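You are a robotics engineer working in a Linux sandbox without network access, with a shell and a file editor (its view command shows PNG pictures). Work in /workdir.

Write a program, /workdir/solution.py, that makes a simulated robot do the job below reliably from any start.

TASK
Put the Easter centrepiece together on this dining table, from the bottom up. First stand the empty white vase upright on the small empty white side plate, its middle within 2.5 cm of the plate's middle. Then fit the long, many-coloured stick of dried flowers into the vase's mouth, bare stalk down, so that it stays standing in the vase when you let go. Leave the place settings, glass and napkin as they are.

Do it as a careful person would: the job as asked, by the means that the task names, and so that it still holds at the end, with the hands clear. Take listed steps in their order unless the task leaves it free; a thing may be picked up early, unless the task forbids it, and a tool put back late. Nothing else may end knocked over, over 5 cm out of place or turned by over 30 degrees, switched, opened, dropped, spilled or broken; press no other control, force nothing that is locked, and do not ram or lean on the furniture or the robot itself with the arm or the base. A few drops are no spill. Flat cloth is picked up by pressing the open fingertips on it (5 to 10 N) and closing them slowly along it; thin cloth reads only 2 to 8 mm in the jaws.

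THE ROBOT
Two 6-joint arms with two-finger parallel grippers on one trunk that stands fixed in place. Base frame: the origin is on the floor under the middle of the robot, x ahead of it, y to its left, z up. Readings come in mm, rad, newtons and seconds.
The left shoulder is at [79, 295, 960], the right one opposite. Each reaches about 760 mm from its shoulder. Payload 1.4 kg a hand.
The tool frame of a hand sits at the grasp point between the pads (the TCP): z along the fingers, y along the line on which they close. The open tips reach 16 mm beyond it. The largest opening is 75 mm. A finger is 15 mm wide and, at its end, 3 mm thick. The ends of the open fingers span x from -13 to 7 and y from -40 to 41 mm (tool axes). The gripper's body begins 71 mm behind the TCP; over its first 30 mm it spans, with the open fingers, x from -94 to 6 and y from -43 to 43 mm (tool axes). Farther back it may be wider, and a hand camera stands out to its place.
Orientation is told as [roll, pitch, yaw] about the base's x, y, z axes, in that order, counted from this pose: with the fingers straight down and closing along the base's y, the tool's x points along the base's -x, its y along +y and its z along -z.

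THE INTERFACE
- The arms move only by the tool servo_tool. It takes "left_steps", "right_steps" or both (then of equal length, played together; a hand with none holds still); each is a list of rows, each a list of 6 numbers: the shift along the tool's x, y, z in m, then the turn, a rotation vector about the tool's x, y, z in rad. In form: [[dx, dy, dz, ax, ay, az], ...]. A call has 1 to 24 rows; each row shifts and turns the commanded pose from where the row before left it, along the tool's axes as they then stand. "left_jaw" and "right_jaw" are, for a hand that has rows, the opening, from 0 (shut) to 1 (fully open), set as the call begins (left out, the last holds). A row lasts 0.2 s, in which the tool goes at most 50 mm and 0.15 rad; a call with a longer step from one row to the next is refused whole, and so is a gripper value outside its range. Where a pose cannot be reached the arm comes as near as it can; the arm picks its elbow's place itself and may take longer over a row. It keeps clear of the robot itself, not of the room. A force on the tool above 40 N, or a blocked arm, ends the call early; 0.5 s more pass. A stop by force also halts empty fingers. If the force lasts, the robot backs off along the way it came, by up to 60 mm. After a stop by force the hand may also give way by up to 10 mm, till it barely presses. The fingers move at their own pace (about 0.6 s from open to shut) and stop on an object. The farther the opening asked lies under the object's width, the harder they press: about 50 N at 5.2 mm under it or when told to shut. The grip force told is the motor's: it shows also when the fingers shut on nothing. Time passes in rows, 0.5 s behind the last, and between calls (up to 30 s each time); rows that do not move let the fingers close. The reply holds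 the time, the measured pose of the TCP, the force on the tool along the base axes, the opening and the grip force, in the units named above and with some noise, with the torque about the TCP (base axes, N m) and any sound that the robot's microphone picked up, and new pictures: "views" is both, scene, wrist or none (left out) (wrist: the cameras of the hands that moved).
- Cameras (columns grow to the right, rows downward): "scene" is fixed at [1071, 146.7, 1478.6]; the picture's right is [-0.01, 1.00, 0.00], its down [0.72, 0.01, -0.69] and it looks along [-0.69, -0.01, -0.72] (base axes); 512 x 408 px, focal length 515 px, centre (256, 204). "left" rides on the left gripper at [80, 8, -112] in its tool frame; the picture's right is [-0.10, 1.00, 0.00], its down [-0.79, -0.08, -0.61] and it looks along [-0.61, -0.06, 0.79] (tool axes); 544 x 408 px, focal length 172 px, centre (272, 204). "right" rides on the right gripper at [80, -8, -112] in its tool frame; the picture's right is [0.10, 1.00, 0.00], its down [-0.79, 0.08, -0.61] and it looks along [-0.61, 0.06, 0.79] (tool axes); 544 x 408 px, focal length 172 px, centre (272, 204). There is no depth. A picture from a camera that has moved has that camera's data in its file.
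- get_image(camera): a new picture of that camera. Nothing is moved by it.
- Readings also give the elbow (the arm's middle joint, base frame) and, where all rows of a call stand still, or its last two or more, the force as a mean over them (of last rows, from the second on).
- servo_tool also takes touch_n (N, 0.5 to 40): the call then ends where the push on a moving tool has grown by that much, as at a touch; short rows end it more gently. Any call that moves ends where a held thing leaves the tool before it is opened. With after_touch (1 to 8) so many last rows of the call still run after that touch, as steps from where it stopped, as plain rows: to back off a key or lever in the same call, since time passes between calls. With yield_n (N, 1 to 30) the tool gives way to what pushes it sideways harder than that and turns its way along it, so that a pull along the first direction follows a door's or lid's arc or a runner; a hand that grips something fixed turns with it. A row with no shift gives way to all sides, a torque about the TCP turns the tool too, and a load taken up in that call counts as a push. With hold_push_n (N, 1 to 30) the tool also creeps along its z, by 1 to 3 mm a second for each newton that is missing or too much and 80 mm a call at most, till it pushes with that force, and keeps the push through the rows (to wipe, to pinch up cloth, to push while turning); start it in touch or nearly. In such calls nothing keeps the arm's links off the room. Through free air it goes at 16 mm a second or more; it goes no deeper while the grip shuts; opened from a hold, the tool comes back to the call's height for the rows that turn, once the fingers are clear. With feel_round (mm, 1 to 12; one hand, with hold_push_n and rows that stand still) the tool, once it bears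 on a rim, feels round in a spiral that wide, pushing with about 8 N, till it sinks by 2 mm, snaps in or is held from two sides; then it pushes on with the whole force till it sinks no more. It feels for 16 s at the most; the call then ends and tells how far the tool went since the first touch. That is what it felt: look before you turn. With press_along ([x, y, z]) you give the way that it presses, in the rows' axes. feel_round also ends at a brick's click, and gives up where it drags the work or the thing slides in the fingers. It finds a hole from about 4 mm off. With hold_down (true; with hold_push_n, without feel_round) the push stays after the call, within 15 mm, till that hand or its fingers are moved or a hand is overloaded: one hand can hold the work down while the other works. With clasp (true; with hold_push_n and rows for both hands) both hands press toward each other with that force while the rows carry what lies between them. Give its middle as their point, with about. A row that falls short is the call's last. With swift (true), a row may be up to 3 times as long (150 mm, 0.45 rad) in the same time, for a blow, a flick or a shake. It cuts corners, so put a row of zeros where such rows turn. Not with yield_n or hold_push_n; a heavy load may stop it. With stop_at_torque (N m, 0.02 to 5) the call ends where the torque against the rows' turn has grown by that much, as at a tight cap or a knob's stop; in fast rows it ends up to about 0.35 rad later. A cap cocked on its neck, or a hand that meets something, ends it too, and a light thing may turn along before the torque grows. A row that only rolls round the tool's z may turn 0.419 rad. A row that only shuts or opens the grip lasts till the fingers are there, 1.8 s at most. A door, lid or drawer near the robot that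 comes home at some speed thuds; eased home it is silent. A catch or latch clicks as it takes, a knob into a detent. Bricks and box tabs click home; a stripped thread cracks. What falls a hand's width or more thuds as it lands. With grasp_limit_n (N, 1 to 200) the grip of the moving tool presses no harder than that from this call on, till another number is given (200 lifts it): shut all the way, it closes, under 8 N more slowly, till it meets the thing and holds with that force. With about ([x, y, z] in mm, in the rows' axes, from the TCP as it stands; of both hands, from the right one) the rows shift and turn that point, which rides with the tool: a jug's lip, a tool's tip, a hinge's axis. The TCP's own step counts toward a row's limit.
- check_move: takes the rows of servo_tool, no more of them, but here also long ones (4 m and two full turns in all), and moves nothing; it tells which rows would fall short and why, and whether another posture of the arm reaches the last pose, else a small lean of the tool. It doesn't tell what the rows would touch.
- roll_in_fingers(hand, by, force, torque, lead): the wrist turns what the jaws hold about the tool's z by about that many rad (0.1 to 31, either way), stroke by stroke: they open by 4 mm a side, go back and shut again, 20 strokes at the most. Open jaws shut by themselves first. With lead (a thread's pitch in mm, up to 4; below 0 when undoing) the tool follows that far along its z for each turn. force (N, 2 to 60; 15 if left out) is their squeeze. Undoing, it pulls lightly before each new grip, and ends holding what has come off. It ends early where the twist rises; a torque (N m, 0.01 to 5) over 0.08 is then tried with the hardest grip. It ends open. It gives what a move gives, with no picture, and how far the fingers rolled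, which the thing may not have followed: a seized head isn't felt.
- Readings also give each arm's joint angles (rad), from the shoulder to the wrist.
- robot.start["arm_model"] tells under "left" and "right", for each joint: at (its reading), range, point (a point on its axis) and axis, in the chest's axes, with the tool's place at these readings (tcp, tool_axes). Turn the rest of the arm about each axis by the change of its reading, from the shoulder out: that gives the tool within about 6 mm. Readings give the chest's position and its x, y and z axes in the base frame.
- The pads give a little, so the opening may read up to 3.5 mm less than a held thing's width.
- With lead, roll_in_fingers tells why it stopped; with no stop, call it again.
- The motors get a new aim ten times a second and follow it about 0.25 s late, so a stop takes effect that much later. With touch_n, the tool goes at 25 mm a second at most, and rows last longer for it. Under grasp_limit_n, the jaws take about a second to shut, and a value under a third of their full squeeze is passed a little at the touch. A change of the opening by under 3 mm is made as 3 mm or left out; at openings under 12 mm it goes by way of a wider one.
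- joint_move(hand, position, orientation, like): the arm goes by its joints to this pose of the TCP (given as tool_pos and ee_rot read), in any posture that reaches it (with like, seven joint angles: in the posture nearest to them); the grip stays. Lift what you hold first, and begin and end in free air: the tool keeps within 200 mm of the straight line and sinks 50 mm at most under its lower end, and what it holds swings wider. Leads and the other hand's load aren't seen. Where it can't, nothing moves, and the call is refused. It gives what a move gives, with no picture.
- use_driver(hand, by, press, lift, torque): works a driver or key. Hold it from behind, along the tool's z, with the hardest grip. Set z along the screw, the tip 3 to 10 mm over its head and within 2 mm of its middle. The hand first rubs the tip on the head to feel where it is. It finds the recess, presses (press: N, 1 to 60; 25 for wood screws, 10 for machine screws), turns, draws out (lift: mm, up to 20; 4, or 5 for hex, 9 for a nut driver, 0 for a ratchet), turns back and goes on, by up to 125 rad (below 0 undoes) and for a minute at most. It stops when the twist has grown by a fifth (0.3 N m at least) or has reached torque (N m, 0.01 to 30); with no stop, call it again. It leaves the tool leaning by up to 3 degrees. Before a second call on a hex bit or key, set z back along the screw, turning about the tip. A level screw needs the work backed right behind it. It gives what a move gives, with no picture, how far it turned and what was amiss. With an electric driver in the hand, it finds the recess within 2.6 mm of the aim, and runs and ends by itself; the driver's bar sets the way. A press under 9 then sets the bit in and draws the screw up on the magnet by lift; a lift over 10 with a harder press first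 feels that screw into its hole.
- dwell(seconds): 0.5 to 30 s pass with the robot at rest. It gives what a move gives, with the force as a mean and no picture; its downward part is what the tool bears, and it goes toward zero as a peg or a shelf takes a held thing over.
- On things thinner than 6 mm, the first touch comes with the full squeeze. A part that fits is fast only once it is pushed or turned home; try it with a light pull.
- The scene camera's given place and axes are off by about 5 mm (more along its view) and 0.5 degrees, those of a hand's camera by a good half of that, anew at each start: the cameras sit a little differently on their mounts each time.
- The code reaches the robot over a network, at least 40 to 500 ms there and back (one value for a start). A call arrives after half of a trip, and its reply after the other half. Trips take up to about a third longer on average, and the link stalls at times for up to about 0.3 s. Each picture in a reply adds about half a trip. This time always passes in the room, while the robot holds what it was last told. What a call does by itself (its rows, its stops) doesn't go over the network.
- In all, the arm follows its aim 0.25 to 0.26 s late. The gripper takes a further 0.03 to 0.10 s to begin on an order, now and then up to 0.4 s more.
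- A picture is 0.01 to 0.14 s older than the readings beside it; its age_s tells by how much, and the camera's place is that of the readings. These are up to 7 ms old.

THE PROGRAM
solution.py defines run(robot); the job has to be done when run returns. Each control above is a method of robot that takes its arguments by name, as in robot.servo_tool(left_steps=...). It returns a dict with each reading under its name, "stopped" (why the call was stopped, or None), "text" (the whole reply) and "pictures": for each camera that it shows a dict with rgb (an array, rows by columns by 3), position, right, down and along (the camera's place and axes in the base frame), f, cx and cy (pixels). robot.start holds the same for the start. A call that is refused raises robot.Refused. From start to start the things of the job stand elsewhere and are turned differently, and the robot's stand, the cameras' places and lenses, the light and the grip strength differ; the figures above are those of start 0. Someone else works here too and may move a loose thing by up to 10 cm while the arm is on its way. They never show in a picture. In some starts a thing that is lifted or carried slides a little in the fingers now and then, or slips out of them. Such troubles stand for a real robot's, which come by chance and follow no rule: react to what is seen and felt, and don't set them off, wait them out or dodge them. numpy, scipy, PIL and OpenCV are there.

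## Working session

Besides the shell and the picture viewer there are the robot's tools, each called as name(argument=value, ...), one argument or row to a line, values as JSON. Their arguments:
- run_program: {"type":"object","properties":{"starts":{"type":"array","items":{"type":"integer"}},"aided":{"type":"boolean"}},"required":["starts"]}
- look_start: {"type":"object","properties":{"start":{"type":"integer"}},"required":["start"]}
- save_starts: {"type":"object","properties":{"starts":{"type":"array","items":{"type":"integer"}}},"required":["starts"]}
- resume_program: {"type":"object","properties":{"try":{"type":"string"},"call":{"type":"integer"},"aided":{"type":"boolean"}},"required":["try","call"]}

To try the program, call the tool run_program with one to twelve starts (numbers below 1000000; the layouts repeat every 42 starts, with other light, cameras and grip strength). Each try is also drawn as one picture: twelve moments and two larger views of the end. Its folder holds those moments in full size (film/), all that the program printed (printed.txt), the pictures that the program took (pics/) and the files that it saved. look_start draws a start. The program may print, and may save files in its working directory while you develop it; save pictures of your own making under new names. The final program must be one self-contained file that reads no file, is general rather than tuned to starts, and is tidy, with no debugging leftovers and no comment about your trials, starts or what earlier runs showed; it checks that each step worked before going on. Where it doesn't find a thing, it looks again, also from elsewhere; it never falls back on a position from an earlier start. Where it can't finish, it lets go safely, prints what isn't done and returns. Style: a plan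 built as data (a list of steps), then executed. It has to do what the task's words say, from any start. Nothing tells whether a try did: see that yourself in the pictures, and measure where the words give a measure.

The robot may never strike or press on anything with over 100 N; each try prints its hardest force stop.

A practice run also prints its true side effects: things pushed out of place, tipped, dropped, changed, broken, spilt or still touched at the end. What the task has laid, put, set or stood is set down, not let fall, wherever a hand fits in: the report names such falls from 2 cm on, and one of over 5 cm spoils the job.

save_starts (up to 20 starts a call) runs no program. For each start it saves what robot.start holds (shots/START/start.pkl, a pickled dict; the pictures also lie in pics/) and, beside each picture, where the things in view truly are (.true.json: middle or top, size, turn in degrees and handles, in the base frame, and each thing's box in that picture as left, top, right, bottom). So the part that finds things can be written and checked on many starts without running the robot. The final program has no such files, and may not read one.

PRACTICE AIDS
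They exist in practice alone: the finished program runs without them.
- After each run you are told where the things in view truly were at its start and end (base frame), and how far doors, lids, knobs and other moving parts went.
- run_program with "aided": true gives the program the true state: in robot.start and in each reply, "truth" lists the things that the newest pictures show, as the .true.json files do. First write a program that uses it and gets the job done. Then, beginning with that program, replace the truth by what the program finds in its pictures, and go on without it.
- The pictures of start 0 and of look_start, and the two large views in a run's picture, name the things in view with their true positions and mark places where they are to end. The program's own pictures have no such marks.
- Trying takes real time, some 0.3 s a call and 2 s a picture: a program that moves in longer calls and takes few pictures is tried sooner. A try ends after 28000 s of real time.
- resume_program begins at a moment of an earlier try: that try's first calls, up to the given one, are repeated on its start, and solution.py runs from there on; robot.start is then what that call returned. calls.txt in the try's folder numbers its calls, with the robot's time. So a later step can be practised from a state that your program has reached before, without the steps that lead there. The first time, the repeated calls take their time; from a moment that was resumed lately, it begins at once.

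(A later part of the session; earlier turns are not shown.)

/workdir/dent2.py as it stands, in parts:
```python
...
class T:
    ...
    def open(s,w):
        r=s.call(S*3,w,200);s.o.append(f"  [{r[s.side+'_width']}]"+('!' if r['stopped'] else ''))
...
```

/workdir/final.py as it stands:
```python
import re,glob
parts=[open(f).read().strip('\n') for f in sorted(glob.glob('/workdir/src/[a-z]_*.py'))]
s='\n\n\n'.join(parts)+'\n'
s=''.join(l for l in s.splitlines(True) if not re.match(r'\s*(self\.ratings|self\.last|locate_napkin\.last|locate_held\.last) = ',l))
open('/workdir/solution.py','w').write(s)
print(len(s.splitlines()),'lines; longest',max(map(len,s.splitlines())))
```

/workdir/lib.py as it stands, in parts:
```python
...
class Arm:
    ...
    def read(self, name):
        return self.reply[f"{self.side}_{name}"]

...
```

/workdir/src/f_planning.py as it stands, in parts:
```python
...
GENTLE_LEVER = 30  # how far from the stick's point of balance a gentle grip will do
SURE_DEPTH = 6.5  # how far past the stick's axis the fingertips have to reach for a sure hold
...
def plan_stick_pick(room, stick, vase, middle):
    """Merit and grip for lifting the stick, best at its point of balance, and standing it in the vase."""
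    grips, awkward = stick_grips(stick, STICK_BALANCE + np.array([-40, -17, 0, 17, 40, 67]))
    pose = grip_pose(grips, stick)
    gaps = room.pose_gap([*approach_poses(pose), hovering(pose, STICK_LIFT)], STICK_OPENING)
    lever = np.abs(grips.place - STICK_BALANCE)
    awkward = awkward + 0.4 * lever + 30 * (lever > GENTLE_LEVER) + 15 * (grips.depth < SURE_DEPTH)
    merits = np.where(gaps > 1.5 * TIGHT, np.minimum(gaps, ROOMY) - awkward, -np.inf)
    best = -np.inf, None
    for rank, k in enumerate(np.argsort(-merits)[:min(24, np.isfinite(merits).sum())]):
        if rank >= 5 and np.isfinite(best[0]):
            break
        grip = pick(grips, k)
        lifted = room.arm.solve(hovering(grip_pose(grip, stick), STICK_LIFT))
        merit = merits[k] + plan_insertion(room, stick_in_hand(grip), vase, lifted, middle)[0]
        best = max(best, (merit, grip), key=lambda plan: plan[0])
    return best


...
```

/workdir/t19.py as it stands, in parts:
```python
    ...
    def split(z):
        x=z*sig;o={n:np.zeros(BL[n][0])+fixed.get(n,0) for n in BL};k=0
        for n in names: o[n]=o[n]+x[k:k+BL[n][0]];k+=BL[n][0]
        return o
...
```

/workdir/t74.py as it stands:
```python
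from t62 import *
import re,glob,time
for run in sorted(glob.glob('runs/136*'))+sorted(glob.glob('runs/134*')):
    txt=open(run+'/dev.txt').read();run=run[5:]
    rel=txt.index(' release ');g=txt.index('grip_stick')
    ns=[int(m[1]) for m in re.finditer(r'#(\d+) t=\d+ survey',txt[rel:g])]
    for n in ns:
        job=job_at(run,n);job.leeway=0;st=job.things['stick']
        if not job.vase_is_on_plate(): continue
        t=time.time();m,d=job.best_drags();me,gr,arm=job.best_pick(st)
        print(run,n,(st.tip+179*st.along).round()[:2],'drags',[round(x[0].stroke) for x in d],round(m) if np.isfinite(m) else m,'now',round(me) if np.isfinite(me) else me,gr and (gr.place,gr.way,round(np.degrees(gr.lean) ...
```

```bash
cd /workdir && python3 - <<'EOF'
p='src/f_planning.py';s=open(p).read()
s=s.replace("awkward = awkward + 0.4 * lever + 30 * (lever > GENTLE_LEVER) + 15 * (grips.depth < SURE_DEPTH)","awkward = awkward + np.where(lever > GENTLE_LEVER, 30 + 0.4 * lever, 0.75 * lever) + 15 * (grips.depth < SURE_DEPTH)")
open(p,'w').write(s)
EOF
sh build.sh; timeout 500 python3 t74.py | sed 's/np.float64//g;s/np.int64//g' | grep -v 289
```

```text
136_start11 46 [656. 161.] drags [30] 47 now 48 ((222.0), (-1), 0, 15, (7.2)) 0.9s
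136_start156 52 [661. 173.] drags [] 51 now 55 ((222.0), (-1), 10, 15, (7.2)) 0.5s
136_start179 47 [664. 168.] drags [] 51 now 51 ((222.0), (-1), 10, 15, (7.2)) 0.5s
136_start240 84 [544.  48.] drags [195] 30 now -inf None 2.1s
136_start240 98 [646. 145.] drags [60] 32 now 37 ((205.0), (-1), 10, 15, (7.2)) 1.0s
136_start240 112 [670. 158.] drags [30] 31 now 32 ((222.0), (-1), 10, 20, (5.9)) 0.8s
136_start246 48 [666. 169.] drags [] 56 now 56 ((222.0), (-1), 10, 15, (7.2)) 0.6s
136_start250 67 [667. 164.] drags [] 51 now 53 ((222.0), (-1), 10, 15, (7.2)) 0.5s
136_start251 46 [663. 163.] drags [] 52 now 53 ((222.0), (-1), 10, 15, (7.2)) 0.5s
136_start9 48 [667. 169.] drags [] 53 now 53 ((222.0), (-1), 10, 15, (7.2)) 0.9s
134_start179 45 [659. 166.] drags [] 50 now 51 ((222.0), (-1), 10, 15, (7.2)) 0.9s
134_start246 46 [666. 166.] drags [] 55 now 55 ((222.0), (-1), 10, 15, (7.2)) 0.9s
134_start250 45 [664. 166.] drags [] 53 now 54 ((222.0), (-1), 10, 15, (7.2)) 0.5s
134_start251 66 [666. 166.] drags [] 54 now 56 ((222.0), (-1), 10, 15, (7.2)) 0.5s
```

```bash
cd /workdir && python3 final.py && cp solution.py good_v11.py && rm -rf src_v11 && cp -r src src_v11 && python3 -c "import ast;ast.parse(open('solution.py').read())" && diff good_v10.py solution.py
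```

```text
1727 lines; longest 126
938a939
> SURE_DEPTH = 6.5  # how far past the stick's axis the fingertips have to reach for a sure hold
1175c1176
<     place, way, lean, roll = grid(places, [-1, 1], degrees(-20, 30, 10), degrees(-60, 60, 10))
---
>     place, way, lean, roll = grid(places, [-1, 1], degrees(-20, 30, 10), np.r_[degrees(-60, 60, 10), np.radians([-15, 15])])
1223c1224
<     awkward = awkward + 0.4 * lever + 30 * (lever > GENTLE_LEVER)
---
>     awkward = awkward + np.where(lever > GENTLE_LEVER, 30 + 0.4 * lever, 0.75 * lever) + 15 * (grips.depth < SURE_DEPTH)
```

run_program(
  starts=[252,253,254,255,256,257,258,259,260,261,262,263],
)

```text
start 252: the program ran to its end; ended at 343 s after 138 calls; force stops 0; side effects: none; picture: runs/137_start252/film.png
truly, at the start (base frame, mm): vase middle [671.0, 272.0, 820.0], turned 140.0 degrees; side plate middle [453.0, -28.0, 768.0], turned 135.0 degrees; dried flower palm middle [394.0, 47.0, 775.0], turned -135.0 degrees; folded daffodil napkin middle [338.0, 80.0, 837.0], turned -133.0 degrees; tall glass middle [317.0, 111.0, 828.0], turned 135.0 degrees; boiled egg half middle [360.0, 344.0, 777.0], turned 39.0 degrees; soup plate middle [346.0, 357.0, 784.0], turned 126.0 degrees; soup spoon middle [171.0, 258.0, 766.0], turned -42.0 degrees; glass charger plate middle [346.0, 361.0, 770.0], turned -154.0 degrees; sausage slice middle [351.0, 388.0, 773.0], turned 135.0 degrees; fork middle [455.0, 534.0, 766.0], turned -48.0 degrees; fork middle [647.0, -226.0, 766.0], turned 137.0 degrees
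truly, at the end (base frame, mm): vase middle [453.0, -32.0, 824.0], turned 116.0 degrees; side plate middle [453.0, -29.0, 768.0], turned 135.0 degrees; dried flower palm middle [489.0, 6.0, 928.0], turned 42.0 degrees; vase top [453.0, -32.0, 770.0], turned 116.0 degrees; boiled egg half middle [360.0, 344.0, 777.0], turned 39.0 degrees; soup plate middle [346.0, 357.0, 784.0], turned 126.0 degrees; glass charger plate middle [346.0, 361.0, 770.0], turned -154.0 degrees; sausage slice middle [351.0, 388.0, 773.0], turned 135.0 degrees; tall glass middle [317.0, 111.0, 828.0], turned 135.0 degrees; folded daffodil napkin middle [338.0, 80.0, 837.0], turned -133.0 degrees; soup spoon middle [171.0, 258.0, 766.0], turned -42.0 degrees; fork middle [455.0, 534.0, 766.0], turned -48.0 degrees; fork middle [647.0, -226.0, 766.0], turned 137.0 degrees; tall glass middle [753.0, 540.0, 828.0], turned 135.0 degrees
Setback: the vase is no longer where it was

start 253: the program ran to its end; ended at 290 s after 133 calls; force stops 0; side effects: none; picture: runs/137_start253/film.png
truly, at the start (base frame, mm): vase middle [643.0, 187.0, 820.0], turned 124.0 degrees; side plate middle [488.0, -64.0, 768.0], turned 135.0 degrees; dried flower palm middle [429.0, 12.0, 775.0], turned -135.0 degrees; folded daffodil napkin middle [374.0, 45.0, 837.0], turned -133.0 degrees; tall glass middle [352.0, 76.0, 828.0], turned 135.0 degrees; soup spoon middle [206.0, 223.0, 766.0], turned -42.0 degrees; boiled egg half middle [395.0, 309.0, 777.0], turned 39.0 degrees; soup plate middle [382.0, 322.0, 784.0], turned 126.0 degrees; glass charger plate middle [382.0, 325.0, 770.0], turned -154.0 degrees; sausage slice middle [386.0, 353.0, 773.0], turned 135.0 degrees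; fork middle [490.0, 498.0, 766.0], turned -48.0 degrees
truly, at the end (base frame, mm): vase middle [489.0, -67.0, 824.0], turned 101.0 degrees; side plate middle [488.0, -64.0, 768.0], turned 135.0 degrees; dried flower palm middle [521.0, -24.0, 926.0], turned 56.0 degrees; vase top [489.0, -67.0, 770.0], turned 101.0 degrees; boiled egg half middle [395.0, 309.0, 777.0], turned 39.0 degrees; soup plate middle [382.0, 322.0, 784.0], turned 126.0 degrees; glass charger plate middle [382.0, 325.0, 770.0], turned -154.0 degrees; sausage slice middle [386.0, 353.0, 773.0], turned 135.0 degrees; tall glass middle [352.0, 76.0, 828.0], turned 135.0 degrees; folded daffodil napkin middle [374.0, 45.0, 837.0], turned -133.0 degrees; fork middle [490.0, 498.0, 766.0], turned -48.0 degrees; soup spoon middle [206.0, 223.0, 766.0], turned -42.0 degrees; fork middle [682.0, -262.0, 766.0], turned 137.0 degrees; tall glass middle [789.0, 504.0, 828.0], turned 135.0 degrees; folded daffodil napkin middle [817.0, 485.0, 837.0], turned -140.0 degrees
Setback: the vase is no longer where it was

start 254: the program ran to its end; ended at 318 s after 136 calls; force stops 0; side effects: none; picture: runs/137_start254/film.png
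truly, at the start (base frame, mm): vase middle [691.0, 288.0, 820.0], turned 146.0 degrees; side plate middle [488.0, 7.0, 768.0], turned 135.0 degrees; dried flower palm middle [429.0, 82.0, 775.0], turned -135.0 degrees; soup spoon middle [206.0, 294.0, 766.0], turned -42.0 degrees; tall glass middle [352.0, 146.0, 828.0], turned 135.0 degrees; folded daffodil napkin middle [374.0, 115.0, 837.0], turned -133.0 degrees; soup plate middle [382.0, 393.0, 784.0], turned 126.0 degrees; boiled egg half middle [395.0, 380.0, 777.0], turned 39.0 degrees; glass charger plate middle [382.0, 396.0, 770.0], turned -154.0 degrees; sausage slice middle [386.0, 424.0, 773.0], turned 135.0 degrees; fork middle [490.0, 569.0, 766.0], turned -48.0 degrees
truly, at the end (base frame, mm): vase middle [487.0, 7.0, 824.0], turned 119.0 degrees; side plate middle [488.0, 7.0, 768.0], turned 135.0 degrees; dried flower palm middle [514.0, 51.0, 927.0], turned 64.0 degrees; vase top [487.0, 7.0, 770.0], turned 119.0 degrees; boiled egg half middle [395.0, 380.0, 777.0], turned 39.0 degrees; soup plate middle [382.0, 393.0, 784.0], turned 126.0 degrees; glass charger plate middle [382.0, 396.0, 770.0], turned -154.0 degrees; sausage slice middle [386.0, 424.0, 773.0], turned 135.0 degrees; tall glass middle [352.0, 146.0, 828.0], turned 135.0 degrees; soup spoon middle [206.0, 294.0, 766.0], turned -42.0 degrees; folded daffodil napkin middle [374.0, 115.0, 837.0], turned -133.0 degrees; fork middle [490.0, 569.0, 766.0], turned -48.0 degrees; fork middle [682.0, -191.0, 766.0], turned 137.0 degrees

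start 255: the program ran to its end; ended at 380 s after 186 calls; force stops 0; side effects: none; picture: runs/137_start255/film.png
truly, at the start (base frame, mm): vase middle [731.0, 263.0, 820.0], turned -29.0 degrees; side plate middle [523.0, -28.0, 768.0], turned 135.0 degrees; dried flower palm middle [464.0, 47.0, 775.0], turned -135.0 degrees; soup spoon middle [242.0, 258.0, 766.0], turned -42.0 degrees; tall glass middle [387.0, 111.0, 828.0], turned 135.0 degrees; folded daffodil napkin middle [409.0, 80.0, 837.0], turned -133.0 degrees; soup plate middle [417.0, 357.0, 784.0], turned 126.0 degrees; boiled egg half middle [430.0, 344.0, 777.0], turned 39.0 degrees; glass charger plate middle [417.0, 361.0, 770.0], turned -154.0 degrees; sausage slice middle [422.0, 388.0, 773.0], turned 135.0 degrees; fork middle [525.0, 534.0, 766.0], turned -48.0 degrees
truly, at the end (base frame, mm): vase middle [525.0, -30.0, 824.0], turned -50.0 degrees; side plate middle [523.0, -28.0, 768.0], turned 135.0 degrees; dried flower palm middle [492.0, 10.0, 927.0], turned 129.0 degrees; vase top [525.0, -30.0, 770.0], turned -50.0 degrees; boiled egg half middle [430.0, 344.0, 777.0], turned 39.0 degrees; soup plate middle [417.0, 357.0, 784.0], turned 126.0 degrees; glass charger plate middle [417.0, 361.0, 770.0], turned -154.0 degrees; sausage slice middle [422.0, 388.0, 773.0], turned 135.0 degrees; tall glass middle [387.0, 111.0, 828.0], turned 135.0 degrees; folded daffodil napkin middle [409.0, 80.0, 837.0], turned -133.0 degrees; fork middle [525.0, 534.0, 766.0], turned -48.0 degrees; fork middle [718.0, -226.0, 766.0], turned 137.0 degrees; tall glass middle [824.0, 540.0, 828.0], turned 135.0 degrees
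Setback: the fingers have too little hold on the stick

start 256: the program ran to its end; ended at 316 s after 125 calls; force stops 0; side effects: none; picture: runs/137_start256/film.png
truly, at the start (base frame, mm): vase middle [705.0, 214.0, 820.0], turned 135.0 degrees; side plate middle [488.0, -64.0, 768.0], turned 135.0 degrees; dried flower palm middle [429.0, 12.0, 775.0], turned -135.0 degrees; folded daffodil napkin middle [374.0, 45.0, 837.0], turned -133.0 degrees; tall glass middle [352.0, 76.0, 828.0], turned 135.0 degrees; sausage slice middle [386.0, 353.0, 773.0], turned 135.0 degrees; soup plate middle [382.0, 322.0, 784.0], turned 126.0 degrees; glass charger plate middle [382.0, 325.0, 770.0], turned -154.0 degrees; boiled egg half middle [395.0, 309.0, 777.0], turned 39.0 degrees; fork middle [490.0, 498.0, 766.0], turned -48.0 degrees; soup spoon middle [206.0, 223.0, 766.0], turned -42.0 degrees; fork middle [682.0, -262.0, 766.0], turned 137.0 degrees
truly, at the end (base frame, mm): vase middle [488.0, -67.0, 824.0], turned 108.0 degrees; side plate middle [488.0, -64.0, 768.0], turned 135.0 degrees; dried flower palm middle [537.0, -44.0, 926.0], turned 23.0 degrees; vase top [488.0, -67.0, 770.0], turned 108.0 degrees; boiled egg half middle [395.0, 309.0, 777.0], turned 39.0 degrees; soup plate middle [382.0, 322.0, 784.0], turned 126.0 degrees; glass charger plate middle [382.0, 325.0, 770.0], turned -154.0 degrees; sausage slice middle [386.0, 353.0, 773.0], turned 135.0 degrees; tall glass middle [352.0, 76.0, 828.0], turned 135.0 degrees; folded daffodil napkin middle [374.0, 45.0, 837.0], turned -133.0 degrees; fork middle [490.0, 498.0, 766.0], turned -48.0 degrees; fork middle [682.0, -262.0, 766.0], turned 137.0 degrees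; soup spoon middle [206.0, 223.0, 766.0], turned -42.0 degrees; tall glass middle [789.0, 504.0, 828.0], turned 135.0 degrees; folded daffodil napkin middle [817.0, 485.0, 837.0], turned -140.0 degrees; sausage slice middle [794.0, -57.0, 773.0], turned 135.0 degrees

start 257: the program ran to its end; ended at 286 s after 138 calls; force stops 0; side effects: none; picture: runs/137_start257/film.png
truly, at the start (base frame, mm): vase middle [655.0, 260.0, 820.0], turned 23.0 degrees; side plate middle [488.0, 7.0, 768.0], turned 135.0 degrees; dried flower palm middle [429.0, 82.0, 775.0], turned -135.0 degrees; tall glass middle [352.0, 146.0, 828.0], turned 135.0 degrees; folded daffodil napkin middle [374.0, 115.0, 837.0], turned -133.0 degrees; boiled egg half middle [395.0, 380.0, 777.0], turned 39.0 degrees; soup plate middle [382.0, 393.0, 784.0], turned 126.0 degrees; soup spoon middle [206.0, 294.0, 766.0], turned -42.0 degrees; glass charger plate middle [382.0, 396.0, 770.0], turned -154.0 degrees; sausage slice middle [386.0, 424.0, 773.0], turned 135.0 degrees; fork middle [490.0, 569.0, 766.0], turned -48.0 degrees
truly, at the end (base frame, mm): vase middle [488.0, 4.0, 824.0], turned 8.0 degrees; side plate middle [488.0, 7.0, 768.0], turned 135.0 degrees; dried flower palm middle [516.0, 50.0, 926.0], turned 57.0 degrees; vase top [488.0, 4.0, 770.0], turned 8.0 degrees; boiled egg half middle [395.0, 380.0, 777.0], turned 39.0 degrees; soup plate middle [382.0, 393.0, 784.0], turned 126.0 degrees; glass charger plate middle [382.0, 396.0, 770.0], turned -154.0 degrees; sausage slice middle [386.0, 424.0, 773.0], turned 135.0 degrees; tall glass middle [352.0, 146.0, 828.0], turned 135.0 degrees; soup spoon middle [206.0, 294.0, 766.0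], turned -42.0 degrees; folded daffodil napkin middle [374.0, 115.0, 837.0], turned -133.0 degrees; fork middle [490.0, 569.0, 766.0], turned -48.0 degrees; fork middle [682.0, -191.0, 766.0], turned 137.0 degrees

start 258: the program ran to its end; ended at 320 s after 163 calls; force stops 0; side effects: none; picture: runs/137_start258/film.png
truly, at the start (base frame, mm): vase middle [726.0, 18.0, 820.0], turned -8.0 degrees; side plate middle [350.0, -40.0, 768.0], turned 90.0 degrees; dried flower palm middle [362.0, 55.0, 775.0], turned -180.0 degrees; vase top [726.0, 18.0, 766.0], turned -8.0 degrees; tall glass middle [352.0, 155.0, 828.0], turned 90.0 degrees; folded daffodil napkin middle [346.0, 117.0, 837.0], turned -178.0 degrees; soup spoon middle [353.0, 362.0, 766.0], turned -87.0 degrees; fork middle [348.0, -317.0, 766.0], turned 92.0 degrees; boiled egg half middle [548.0, 289.0, 777.0], turned -6.0 degrees; soup plate middle [547.0, 308.0, 784.0], turned 81.0 degrees; glass charger plate middle [550.0, 310.0, 770.0], turned 161.0 degrees; sausage slice middle [573.0, 327.0, 773.0], turned 90.0 degrees; soup plate middle [552.0, -270.0, 784.0], turned -115.0 degrees; glass charger plate middle [550.0, -270.0, 770.0], turned 73.0 degrees; boiled egg half middle [549.0, -291.0, 777.0], turned -2.0 degrees; sausage slice middle [572.0, -252.0, 773.0], turned 90.0 degrees
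truly, at the end (base frame, mm): vase middle [351.0, -44.0, 824.0], turned -16.0 degrees; side plate middle [350.0, -40.0, 768.0], turned 90.0 degrees; dried flower palm middle [395.0, -12.0, 926.0], turned 33.0 degrees; vase top [351.0, -44.0, 770.0], turned -16.0 degrees; fork middle [348.0, -317.0, 766.0], turned 92.0 degrees; boiled egg half middle [548.0, 289.0, 777.0], turned -6.0 degrees; soup plate middle [547.0, 308.0, 784.0], turned 81.0 degrees; boiled egg half middle [549.0, -291.0, 777.0], turned -2.0 degrees; soup plate middle [552.0, -270.0, 784.0], turned -115.0 degrees; glass charger plate middle [550.0, 310.0, 770.0], turned 161.0 degrees; tall glass middle [352.0, 155.0, 828.0], turned 90.0 degrees; glass charger plate middle [550.0, -270.0, 770.0], turned 73.0 degrees; sausage slice middle [573.0, 327.0, 773.0], turned 90.0 degrees; sausage slice middle [572.0, -252.0, 773.0], turned 90.0 degrees; folded daffodil napkin middle [346.0, 117.0, 837.0], turned -178.0 degrees; soup spoon middle [353.0, 362.0, 766.0], turned -87.0 degrees

start 259: the program ran to its end; ended at 342 s after 149 calls; force stops 0; side effects: none; picture: runs/137_start259/film.png
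truly, at the start (base frame, mm): vase middle [654.0, 189.0, 820.0], turned -152.0 degrees; side plate middle [488.0, -64.0, 768.0], turned 135.0 degrees; dried flower palm middle [429.0, 12.0, 775.0], turned -135.0 degrees; folded daffodil napkin middle [374.0, 45.0, 837.0], turned -133.0 degrees; tall glass middle [352.0, 76.0, 828.0], turned 135.0 degrees; soup spoon middle [206.0, 223.0, 766.0], turned -42.0 degrees; boiled egg half middle [395.0, 309.0, 777.0], turned 39.0 degrees; soup plate middle [382.0, 322.0, 784.0], turned 126.0 degrees; glass charger plate middle [382.0, 325.0, 770.0], turned -154.0 degrees; sausage slice middle [386.0, 353.0, 773.0], turned 135.0 degrees
truly, at the end (base frame, mm): vase middle [489.0, -66.0, 824.0], turned -161.0 degrees; side plate middle [488.0, -64.0, 768.0], turned 135.0 degrees; dried flower palm middle [520.0, -20.0, 927.0], turned 50.0 degrees; vase top [489.0, -66.0, 770.0], turned -161.0 degrees; boiled egg half middle [395.0, 309.0, 777.0], turned 39.0 degrees; soup plate middle [382.0, 322.0, 784.0], turned 126.0 degrees; glass charger plate middle [382.0, 325.0, 770.0], turned -154.0 degrees; sausage slice middle [386.0, 353.0, 773.0], turned 135.0 degrees; tall glass middle [352.0, 76.0, 828.0], turned 135.0 degrees; folded daffodil napkin middle [374.0, 45.0, 837.0], turned -133.0 degrees; soup spoon middle [206.0, 223.0, 766.0], turned -42.0 degrees; fork middle [490.0, 498.0, 766.0], turned -48.0 degrees; fork middle [682.0, -262.0, 766.0], turned 137.0 degrees

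start 260: the program ran to its end; ended at 260 s after 132 calls; force stops 0; side effects: none; picture: runs/137_start260/film.png
truly, at the start (base frame, mm): vase middle [644.0, 186.0, 820.0], turned -119.0 degrees; side plate middle [488.0, -64.0, 768.0], turned 135.0 degrees; dried flower palm middle [429.0, 12.0, 775.0], turned -135.0 degrees; boiled egg half middle [395.0, 309.0, 777.0], turned 39.0 degrees; soup plate middle [382.0, 322.0, 784.0], turned 126.0 degrees; tall glass middle [352.0, 76.0, 828.0], turned 135.0 degrees; soup spoon middle [206.0, 223.0, 766.0], turned -42.0 degrees; folded daffodil napkin middle [374.0, 45.0, 837.0], turned -133.0 degrees; glass charger plate middle [382.0, 325.0, 770.0], turned -154.0 degrees; sausage slice middle [386.0, 353.0, 773.0], turned 135.0 degrees; fork middle [490.0, 498.0, 766.0], turned -48.0 degrees
truly, at the end (base frame, mm): vase middle [488.0, -67.0, 824.0], turned -135.0 degrees; side plate middle [488.0, -64.0, 768.0], turned 135.0 degrees; dried flower palm middle [521.0, -24.0, 926.0], turned 50.0 degrees; vase top [488.0, -67.0, 770.0], turned -135.0 degrees; boiled egg half middle [395.0, 309.0, 777.0], turned 39.0 degrees; soup plate middle [382.0, 322.0, 784.0], turned 126.0 degrees; glass charger plate middle [382.0, 325.0, 770.0], turned -154.0 degrees; sausage slice middle [386.0, 353.0, 773.0], turned 135.0 degrees; tall glass middle [352.0, 76.0, 828.0], turned 135.0 degrees; folded daffodil napkin middle [374.0, 45.0, 837.0], turned -133.0 degrees; soup spoon middle [206.0, 223.0, 766.0], turned -42.0 degrees; fork middle [490.0, 498.0, 766.0], turned -48.0 degrees; fork middle [682.0, -262.0, 766.0], turned 137.0 degrees; tall glass middle [789.0, 504.0, 828.0],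 turned 135.0 degrees

start 261: the program ran to its end; ended at 293 s after 121 calls; force stops 0; side effects: none; picture: runs/137_start261/film.png
truly, at the start (base frame, mm): vase middle [724.0, 187.0, 820.0], turned 48.0 degrees; side plate middle [559.0, -64.0, 768.0], turned 135.0 degrees; dried flower palm middle [500.0, 12.0, 775.0], turned -135.0 degrees; soup spoon middle [277.0, 223.0, 766.0], turned -42.0 degrees; tall glass middle [423.0, 76.0, 828.0], turned 135.0 degrees; soup plate middle [452.0, 322.0, 784.0], turned 126.0 degrees; boiled egg half middle [466.0, 309.0, 777.0], turned 39.0 degrees; folded daffodil napkin middle [444.0, 45.0, 837.0], turned -133.0 degrees; glass charger plate middle [453.0, 325.0, 770.0], turned -154.0 degrees; sausage slice middle [457.0, 353.0, 773.0], turned 135.0 degrees; fork middle [561.0, 498.0, 766.0], turned -48.0 degrees
truly, at the end (base frame, mm): vase middle [560.0, -65.0, 824.0], turned 28.0 degrees; side plate middle [559.0, -64.0, 768.0], turned 135.0 degrees; dried flower palm middle [607.0, -38.0, 925.0], turned 29.0 degrees; vase top [560.0, -65.0, 770.0], turned 28.0 degrees; boiled egg half middle [466.0, 309.0, 777.0], turned 39.0 degrees; soup plate middle [452.0, 322.0, 784.0], turned 126.0 degrees; glass charger plate middle [453.0, 325.0, 770.0], turned -154.0 degrees; sausage slice middle [457.0, 353.0, 773.0], turned 135.0 degrees; tall glass middle [423.0, 76.0, 828.0], turned 135.0 degrees; folded daffodil napkin middle [444.0, 45.0, 837.0], turned -133.0 degrees; fork middle [561.0, 498.0, 766.0], turned -48.0 degrees; fork middle [753.0, -262.0, 766.0], turned 137.0 degrees; soup spoon middle [277.0, 223.0, 766.0], turned -42.0 degrees; tall glass middle [859.0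, 504.0, 828.0], turned 135.0 degrees; folded daffodil napkin middle [888.0, 485.0, 837.0], turned -140.0 degrees

start 262: the program ran to its end; ended at 246 s after 109 calls; force stops 0; side effects: none; picture: runs/137_start262/film.png
truly, at the start (base frame, mm): vase middle [699.0, 237.0, 820.0], turned -161.0 degrees; side plate middle [523.0, -28.0, 768.0], turned 135.0 degrees; dried flower palm middle [464.0, 47.0, 775.0], turned -135.0 degrees; tall glass middle [387.0, 111.0, 828.0], turned 135.0 degrees; soup spoon middle [242.0, 258.0, 766.0], turned -42.0 degrees; folded daffodil napkin middle [409.0, 80.0, 837.0], turned -133.0 degrees; boiled egg half middle [430.0, 344.0, 777.0], turned 39.0 degrees; soup plate middle [417.0, 357.0, 784.0], turned 126.0 degrees; glass charger plate middle [417.0, 361.0, 770.0], turned -154.0 degrees; sausage slice middle [422.0, 388.0, 773.0], turned 135.0 degrees; fork middle [525.0, 534.0, 766.0], turned -48.0 degrees
truly, at the end (base frame, mm): vase middle [526.0, -32.0, 824.0], turned -169.0 degrees; side plate middle [523.0, -29.0, 768.0], turned 136.0 degrees; dried flower palm middle [559.0, 9.0, 928.0], turned 45.0 degrees; boiled egg half middle [430.0, 344.0, 777.0], turned 39.0 degrees; soup plate middle [417.0, 357.0, 784.0], turned 126.0 degrees; glass charger plate middle [417.0, 361.0, 770.0], turned -154.0 degrees; sausage slice middle [422.0, 388.0, 773.0], turned 135.0 degrees; soup spoon middle [242.0, 258.0, 766.0], turned -42.0 degrees; tall glass middle [387.0, 111.0, 828.0], turned 135.0 degrees; folded daffodil napkin middle [409.0, 80.0, 837.0], turned -133.0 degrees; fork middle [525.0, 534.0, 766.0], turned -48.0 degrees; fork middle [718.0, -226.0, 766.0], turned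 137.0 degrees

start 263: the program ran to its end; ended at 254 s after 120 calls; force stops 0; side effects: none; picture: runs/137_start263/film.png
truly, at the start (base frame, mm): vase middle [731.0, 199.0, 820.0], turned 112.0 degrees; side plate middle [559.0, -64.0, 768.0], turned 135.0 degrees; dried flower palm middle [500.0, 12.0, 775.0], turned -135.0 degrees; soup spoon middle [277.0, 223.0, 766.0], turned -42.0 degrees; soup plate middle [452.0, 322.0, 784.0], turned 126.0 degrees; boiled egg half middle [466.0, 309.0, 777.0], turned 39.0 degrees; tall glass middle [423.0, 76.0, 828.0], turned 135.0 degrees; glass charger plate middle [453.0, 325.0, 770.0], turned -154.0 degrees; sausage slice middle [457.0, 353.0, 773.0], turned 135.0 degrees; folded daffodil napkin middle [444.0, 45.0, 837.0], turned -133.0 degrees; fork middle [561.0, 498.0, 766.0], turned -48.0 degrees
truly, at the end (base frame, mm): vase middle [560.0, -67.0, 824.0], turned 106.0 degrees; side plate middle [559.0, -64.0, 768.0], turned 135.0 degrees; dried flower palm middle [596.0, -27.0, 928.0], turned 47.0 degrees; vase top [560.0, -67.0, 770.0], turned 106.0 degrees; boiled egg half middle [466.0, 309.0, 777.0], turned 39.0 degrees; soup plate middle [452.0, 322.0, 784.0], turned 126.0 degrees; glass charger plate middle [453.0, 325.0, 770.0], turned -154.0 degrees; sausage slice middle [457.0, 353.0, 773.0], turned 135.0 degrees; tall glass middle [423.0, 76.0, 828.0], turned 135.0 degrees; folded daffodil napkin middle [444.0, 45.0, 837.0], turned -133.0 degrees; fork middle [561.0, 498.0, 766.0], turned -48.0 degrees; soup spoon middle [277.0, 223.0, 766.0], turned -42.0 degrees; fork middle [753.0, -262.0, 766.0], turned 137.0 degrees; tall glass middle [859.0, 504.0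, 828.0], turned 135.0 degrees; folded daffodil napkin middle [888.0, 485.0, 837.0], turned -140.0 degrees
```

```bash
cd /workdir; cat > ends.py <<'EOF'
import sys,glob,cv2,numpy as np
ims=[]
for d in sorted(glob.glob(f'runs/{sys.argv[1]}_*')):
    im=cv2.imread(sorted(glob.glob(d+'/film/*.png'))[-1]);h,w=im.shape[:2]
    im=cv2.resize(im[int(.2*h):int(.85*h),int(.08*w):int(.78*w)],(420,310));cv2.putText(im,d.split('start')[1],(5,22),0,.7,(0,255,255),2);ims.append(im)
while len(ims)%4: ims.append(0*ims[0])
cv2.imwrite('m.png',np.vstack([np.hstack(ims[k:k+4]) for k in range(0,len(ims),4)]))
EOF
python3 ends.py 137
```

```text
(no output)
```

View /workdir/m.png

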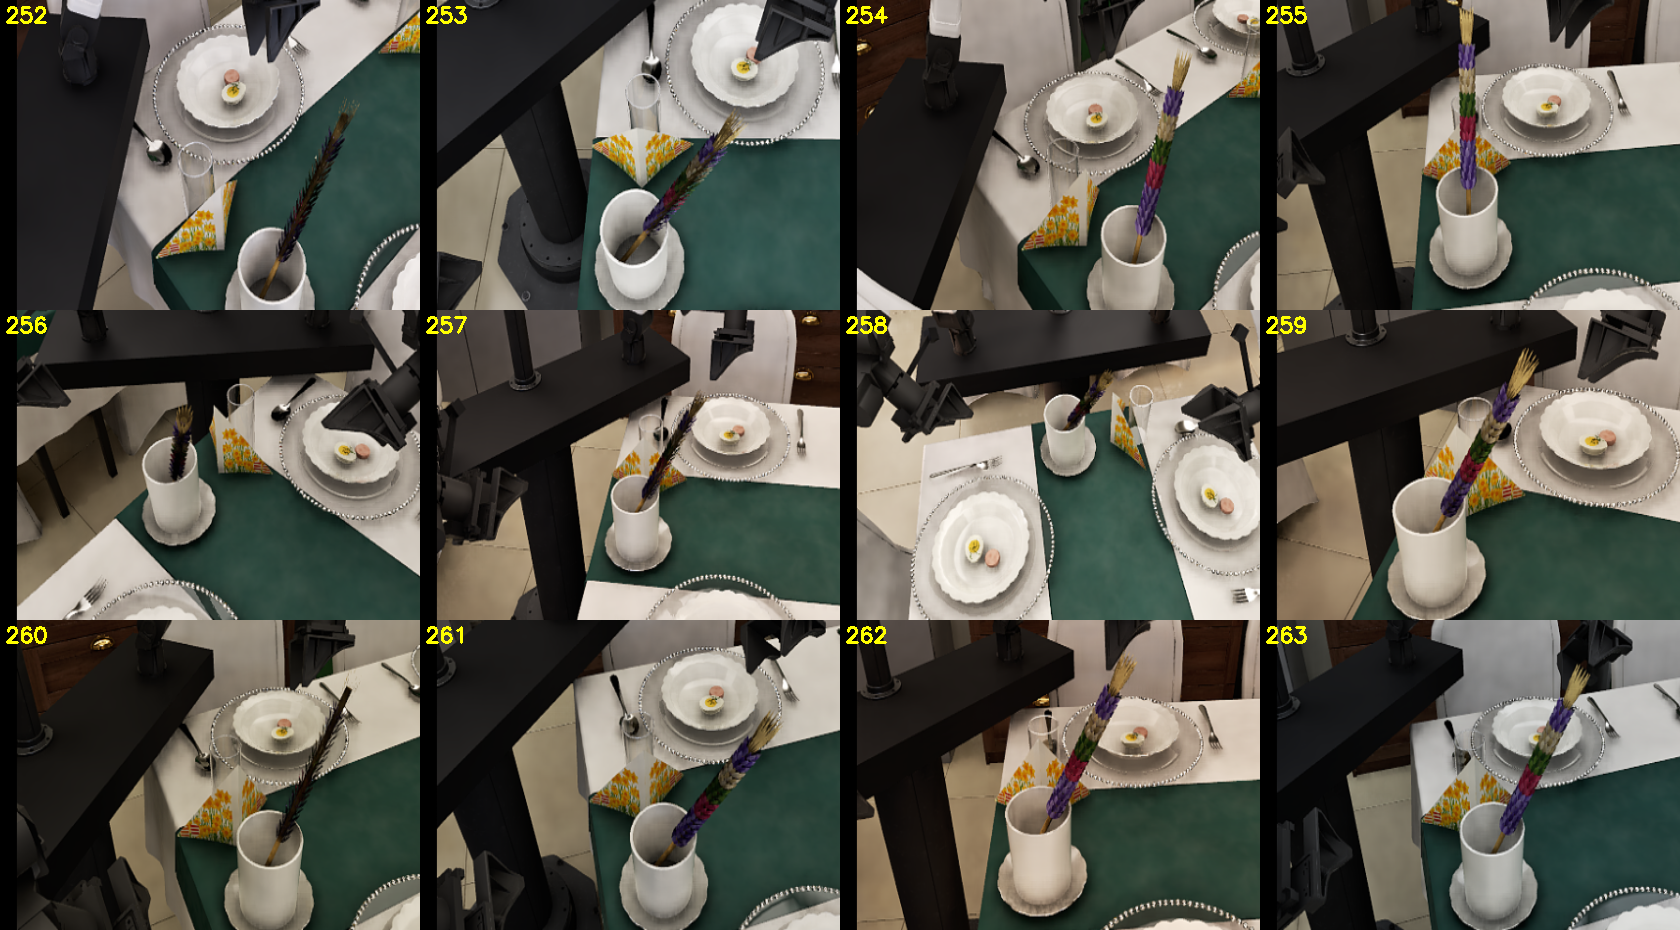

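```bash
cd /workdir && grep -n -i -B2 -A22 "def locate_stick" src/c_vision.py | head -80; grep -n -i "dark\|under\|dull\|faded\|shade" src/*.py; grep -n -A30 "def stick_fit" src/c_vision.py | head -60; ls runs/137_start260/pics | grep png | tr '\n' ' '
```

```text
312-
313-
314:def locate_stick(views, vase, handled):
315-    """Until it has been handled the stick is not propped, and then only if the pictures clearly show it so."""
316-    sticks = [locate_lying_stick(views)] + ([locate_standing_stick(views, vase)] if vase else [])
317-    if handled:
318-        propped, rating = locate_propped_stick(views, sticks[0][0])
319-        if (propped.tip + STICK_BALANCE * propped.along)[2] > TABLE + STICK_RADIUS + 12:
320-            sticks.append((propped, rating - 0.08))
321-    return max(sticks, key=lambda stick: stick[1])
322-
323-
324-def lies_flat(stick):
325-    return stick.along[2] == 0
326-
327-
328-def locate_held(views, side, fit, pose, held, play):
329-    """Where a thing lies in the tool's frame after it may have swivelled and slid, and how far off the hand is.
330-
331-    The hand's own camera shows the first; the other two show both together.
332-    """
333-    spread = np.r_[0.025, play.swivel / 8, 0.025, play.slide / 5, 1.5, play.slide / 5, 5, 5, 5]
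334-
335-    def moved(x):
336-        turned = spin(x[..., :3])
src/c_vision.py:44:                    dark=ramp(value, 60, 35) * (1 - maps["runner"]))
src/c_vision.py:94:    def trace(self, eye, line, blur, darker=0.0):
src/c_vision.py:102:        if darker:
src/c_vision.py:103:            fit = np.maximum(fit, darker * nearness[self.edges[(way + EDGE_BINS // 2) % EDGE_BINS, row, column]])
src/c_vision.py:147:    """Rates sticks by each band's colour on them against that colour beside them; from the head's end, petals look dark."""
src/c_vision.py:163:            seen = np.maximum(seen, end_on * view.colour("dark", pixels, blur))
src/c_vision.py:374:    """Whether some picture shows nothing but the runner under each point."""
src/e_motion.py:17:    The commands lead these by the joints' friction, by the sag under a load
146:def stick_fit(view, eye, stick, blur):
147-    """Rates sticks by each band's colour on them against that colour beside them; from the head's end, petals look dark."""
148-    tip, along = np.broadcast_arrays(*stick, eye.position)[:2]
149-    to_eye = eye.position - tip
150-    front = unit(to_eye - along * dot(to_eye, along))
151-    side = np.cross(along, front)
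152-    end_on = 0.7 * ramp(dot(unit(to_eye - STICK_BALANCE * along), along), 0.5, 0.75)[..., None] * (along[:, 2:, None] > 0.5)
153-    total = weights = 0
154-    for name, start, end, radius in STICK_BANDS:
155-        count = int((end - start) / 7)
156-        places = start + (np.arange(count) + 0.5) * (end - start) / count
157-        across = np.array([[0.65, -0.75], [1, 0], [0.65, 0.75], [0, -1 - 5 / radius], [0, 1 + 5 / radius]]) * radius
158-        section = across[:, :1] * front[:, None] + across[:, 1:] * side[:, None]
159-        points = (tip[:, None] + places[:, None] * along[:, None])[:, :, None] + section[:, None]
160-        pixels = view.project(eye, points.reshape(len(tip), -1, 3)).reshape(len(tip), count, 5, 2)
161-        seen = view.colour(name, pixels, blur)
162-        if start and end_on.any():
163-            seen = np.maximum(seen, end_on * view.colour("dark", pixels, blur))
164-        weight = 0.6 if name == "straw" else 1.0
165-        total = total + weight * (seen[..., :3].mean(2) - seen[..., 3:].mean(2)).sum(1)
166-        weights += weight * count
167-    return total / weights
168-
169-
170-def napkin_fit(view, eye, napkin, blur):
171-    """Rates standing napkins by the daffodils on their wings and the runner around their feet."""
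172-    fold, inward = napkin.fold[:, None], heading(napkin.heading)[:, None]
173-    across = np.cross(UP, inward)
174-    wings = [NAPKIN_WING[0] * inward + sign * NAPKIN_WING[1] * across for sign in (-1, 1)]
175-
176-    def mean(name, places):
000_left.png 000_right.png 000_scene.png 001_left.png 001_right.png 001_scene.png 006_left.png 006_right.png 006_scene.png 009_left.png 009_right.png 009_scene.png 011_left.png 011_right.png 011_scene.png 027_left.png 027_right.png 027_scene.png 032_left.png 032_right.png 032_scene.png 045_left.png 045_right.png 045_scene.png 048_left.png 048_right.png 048_scene.png 051_left.png 051_right.png 051_scene.png 053_left.png 053_right.png 053_scene.png 064_left.png 064_right.png 064_scene.png 067_left.png 067_right.png 067_scene.png 070_left.png 070_right.png 070_scene.png 072_left.png 072_right.png 072_scene.png 127_left.png 127_right.png 127_scene.png 135_left.png 135_right.png 135_scene.png 141_left.png 141_right.png 141_scene.png 151_left.png 151_right.png 151_scene.png 154_left.png 154_right.png 154_scene.png 
```

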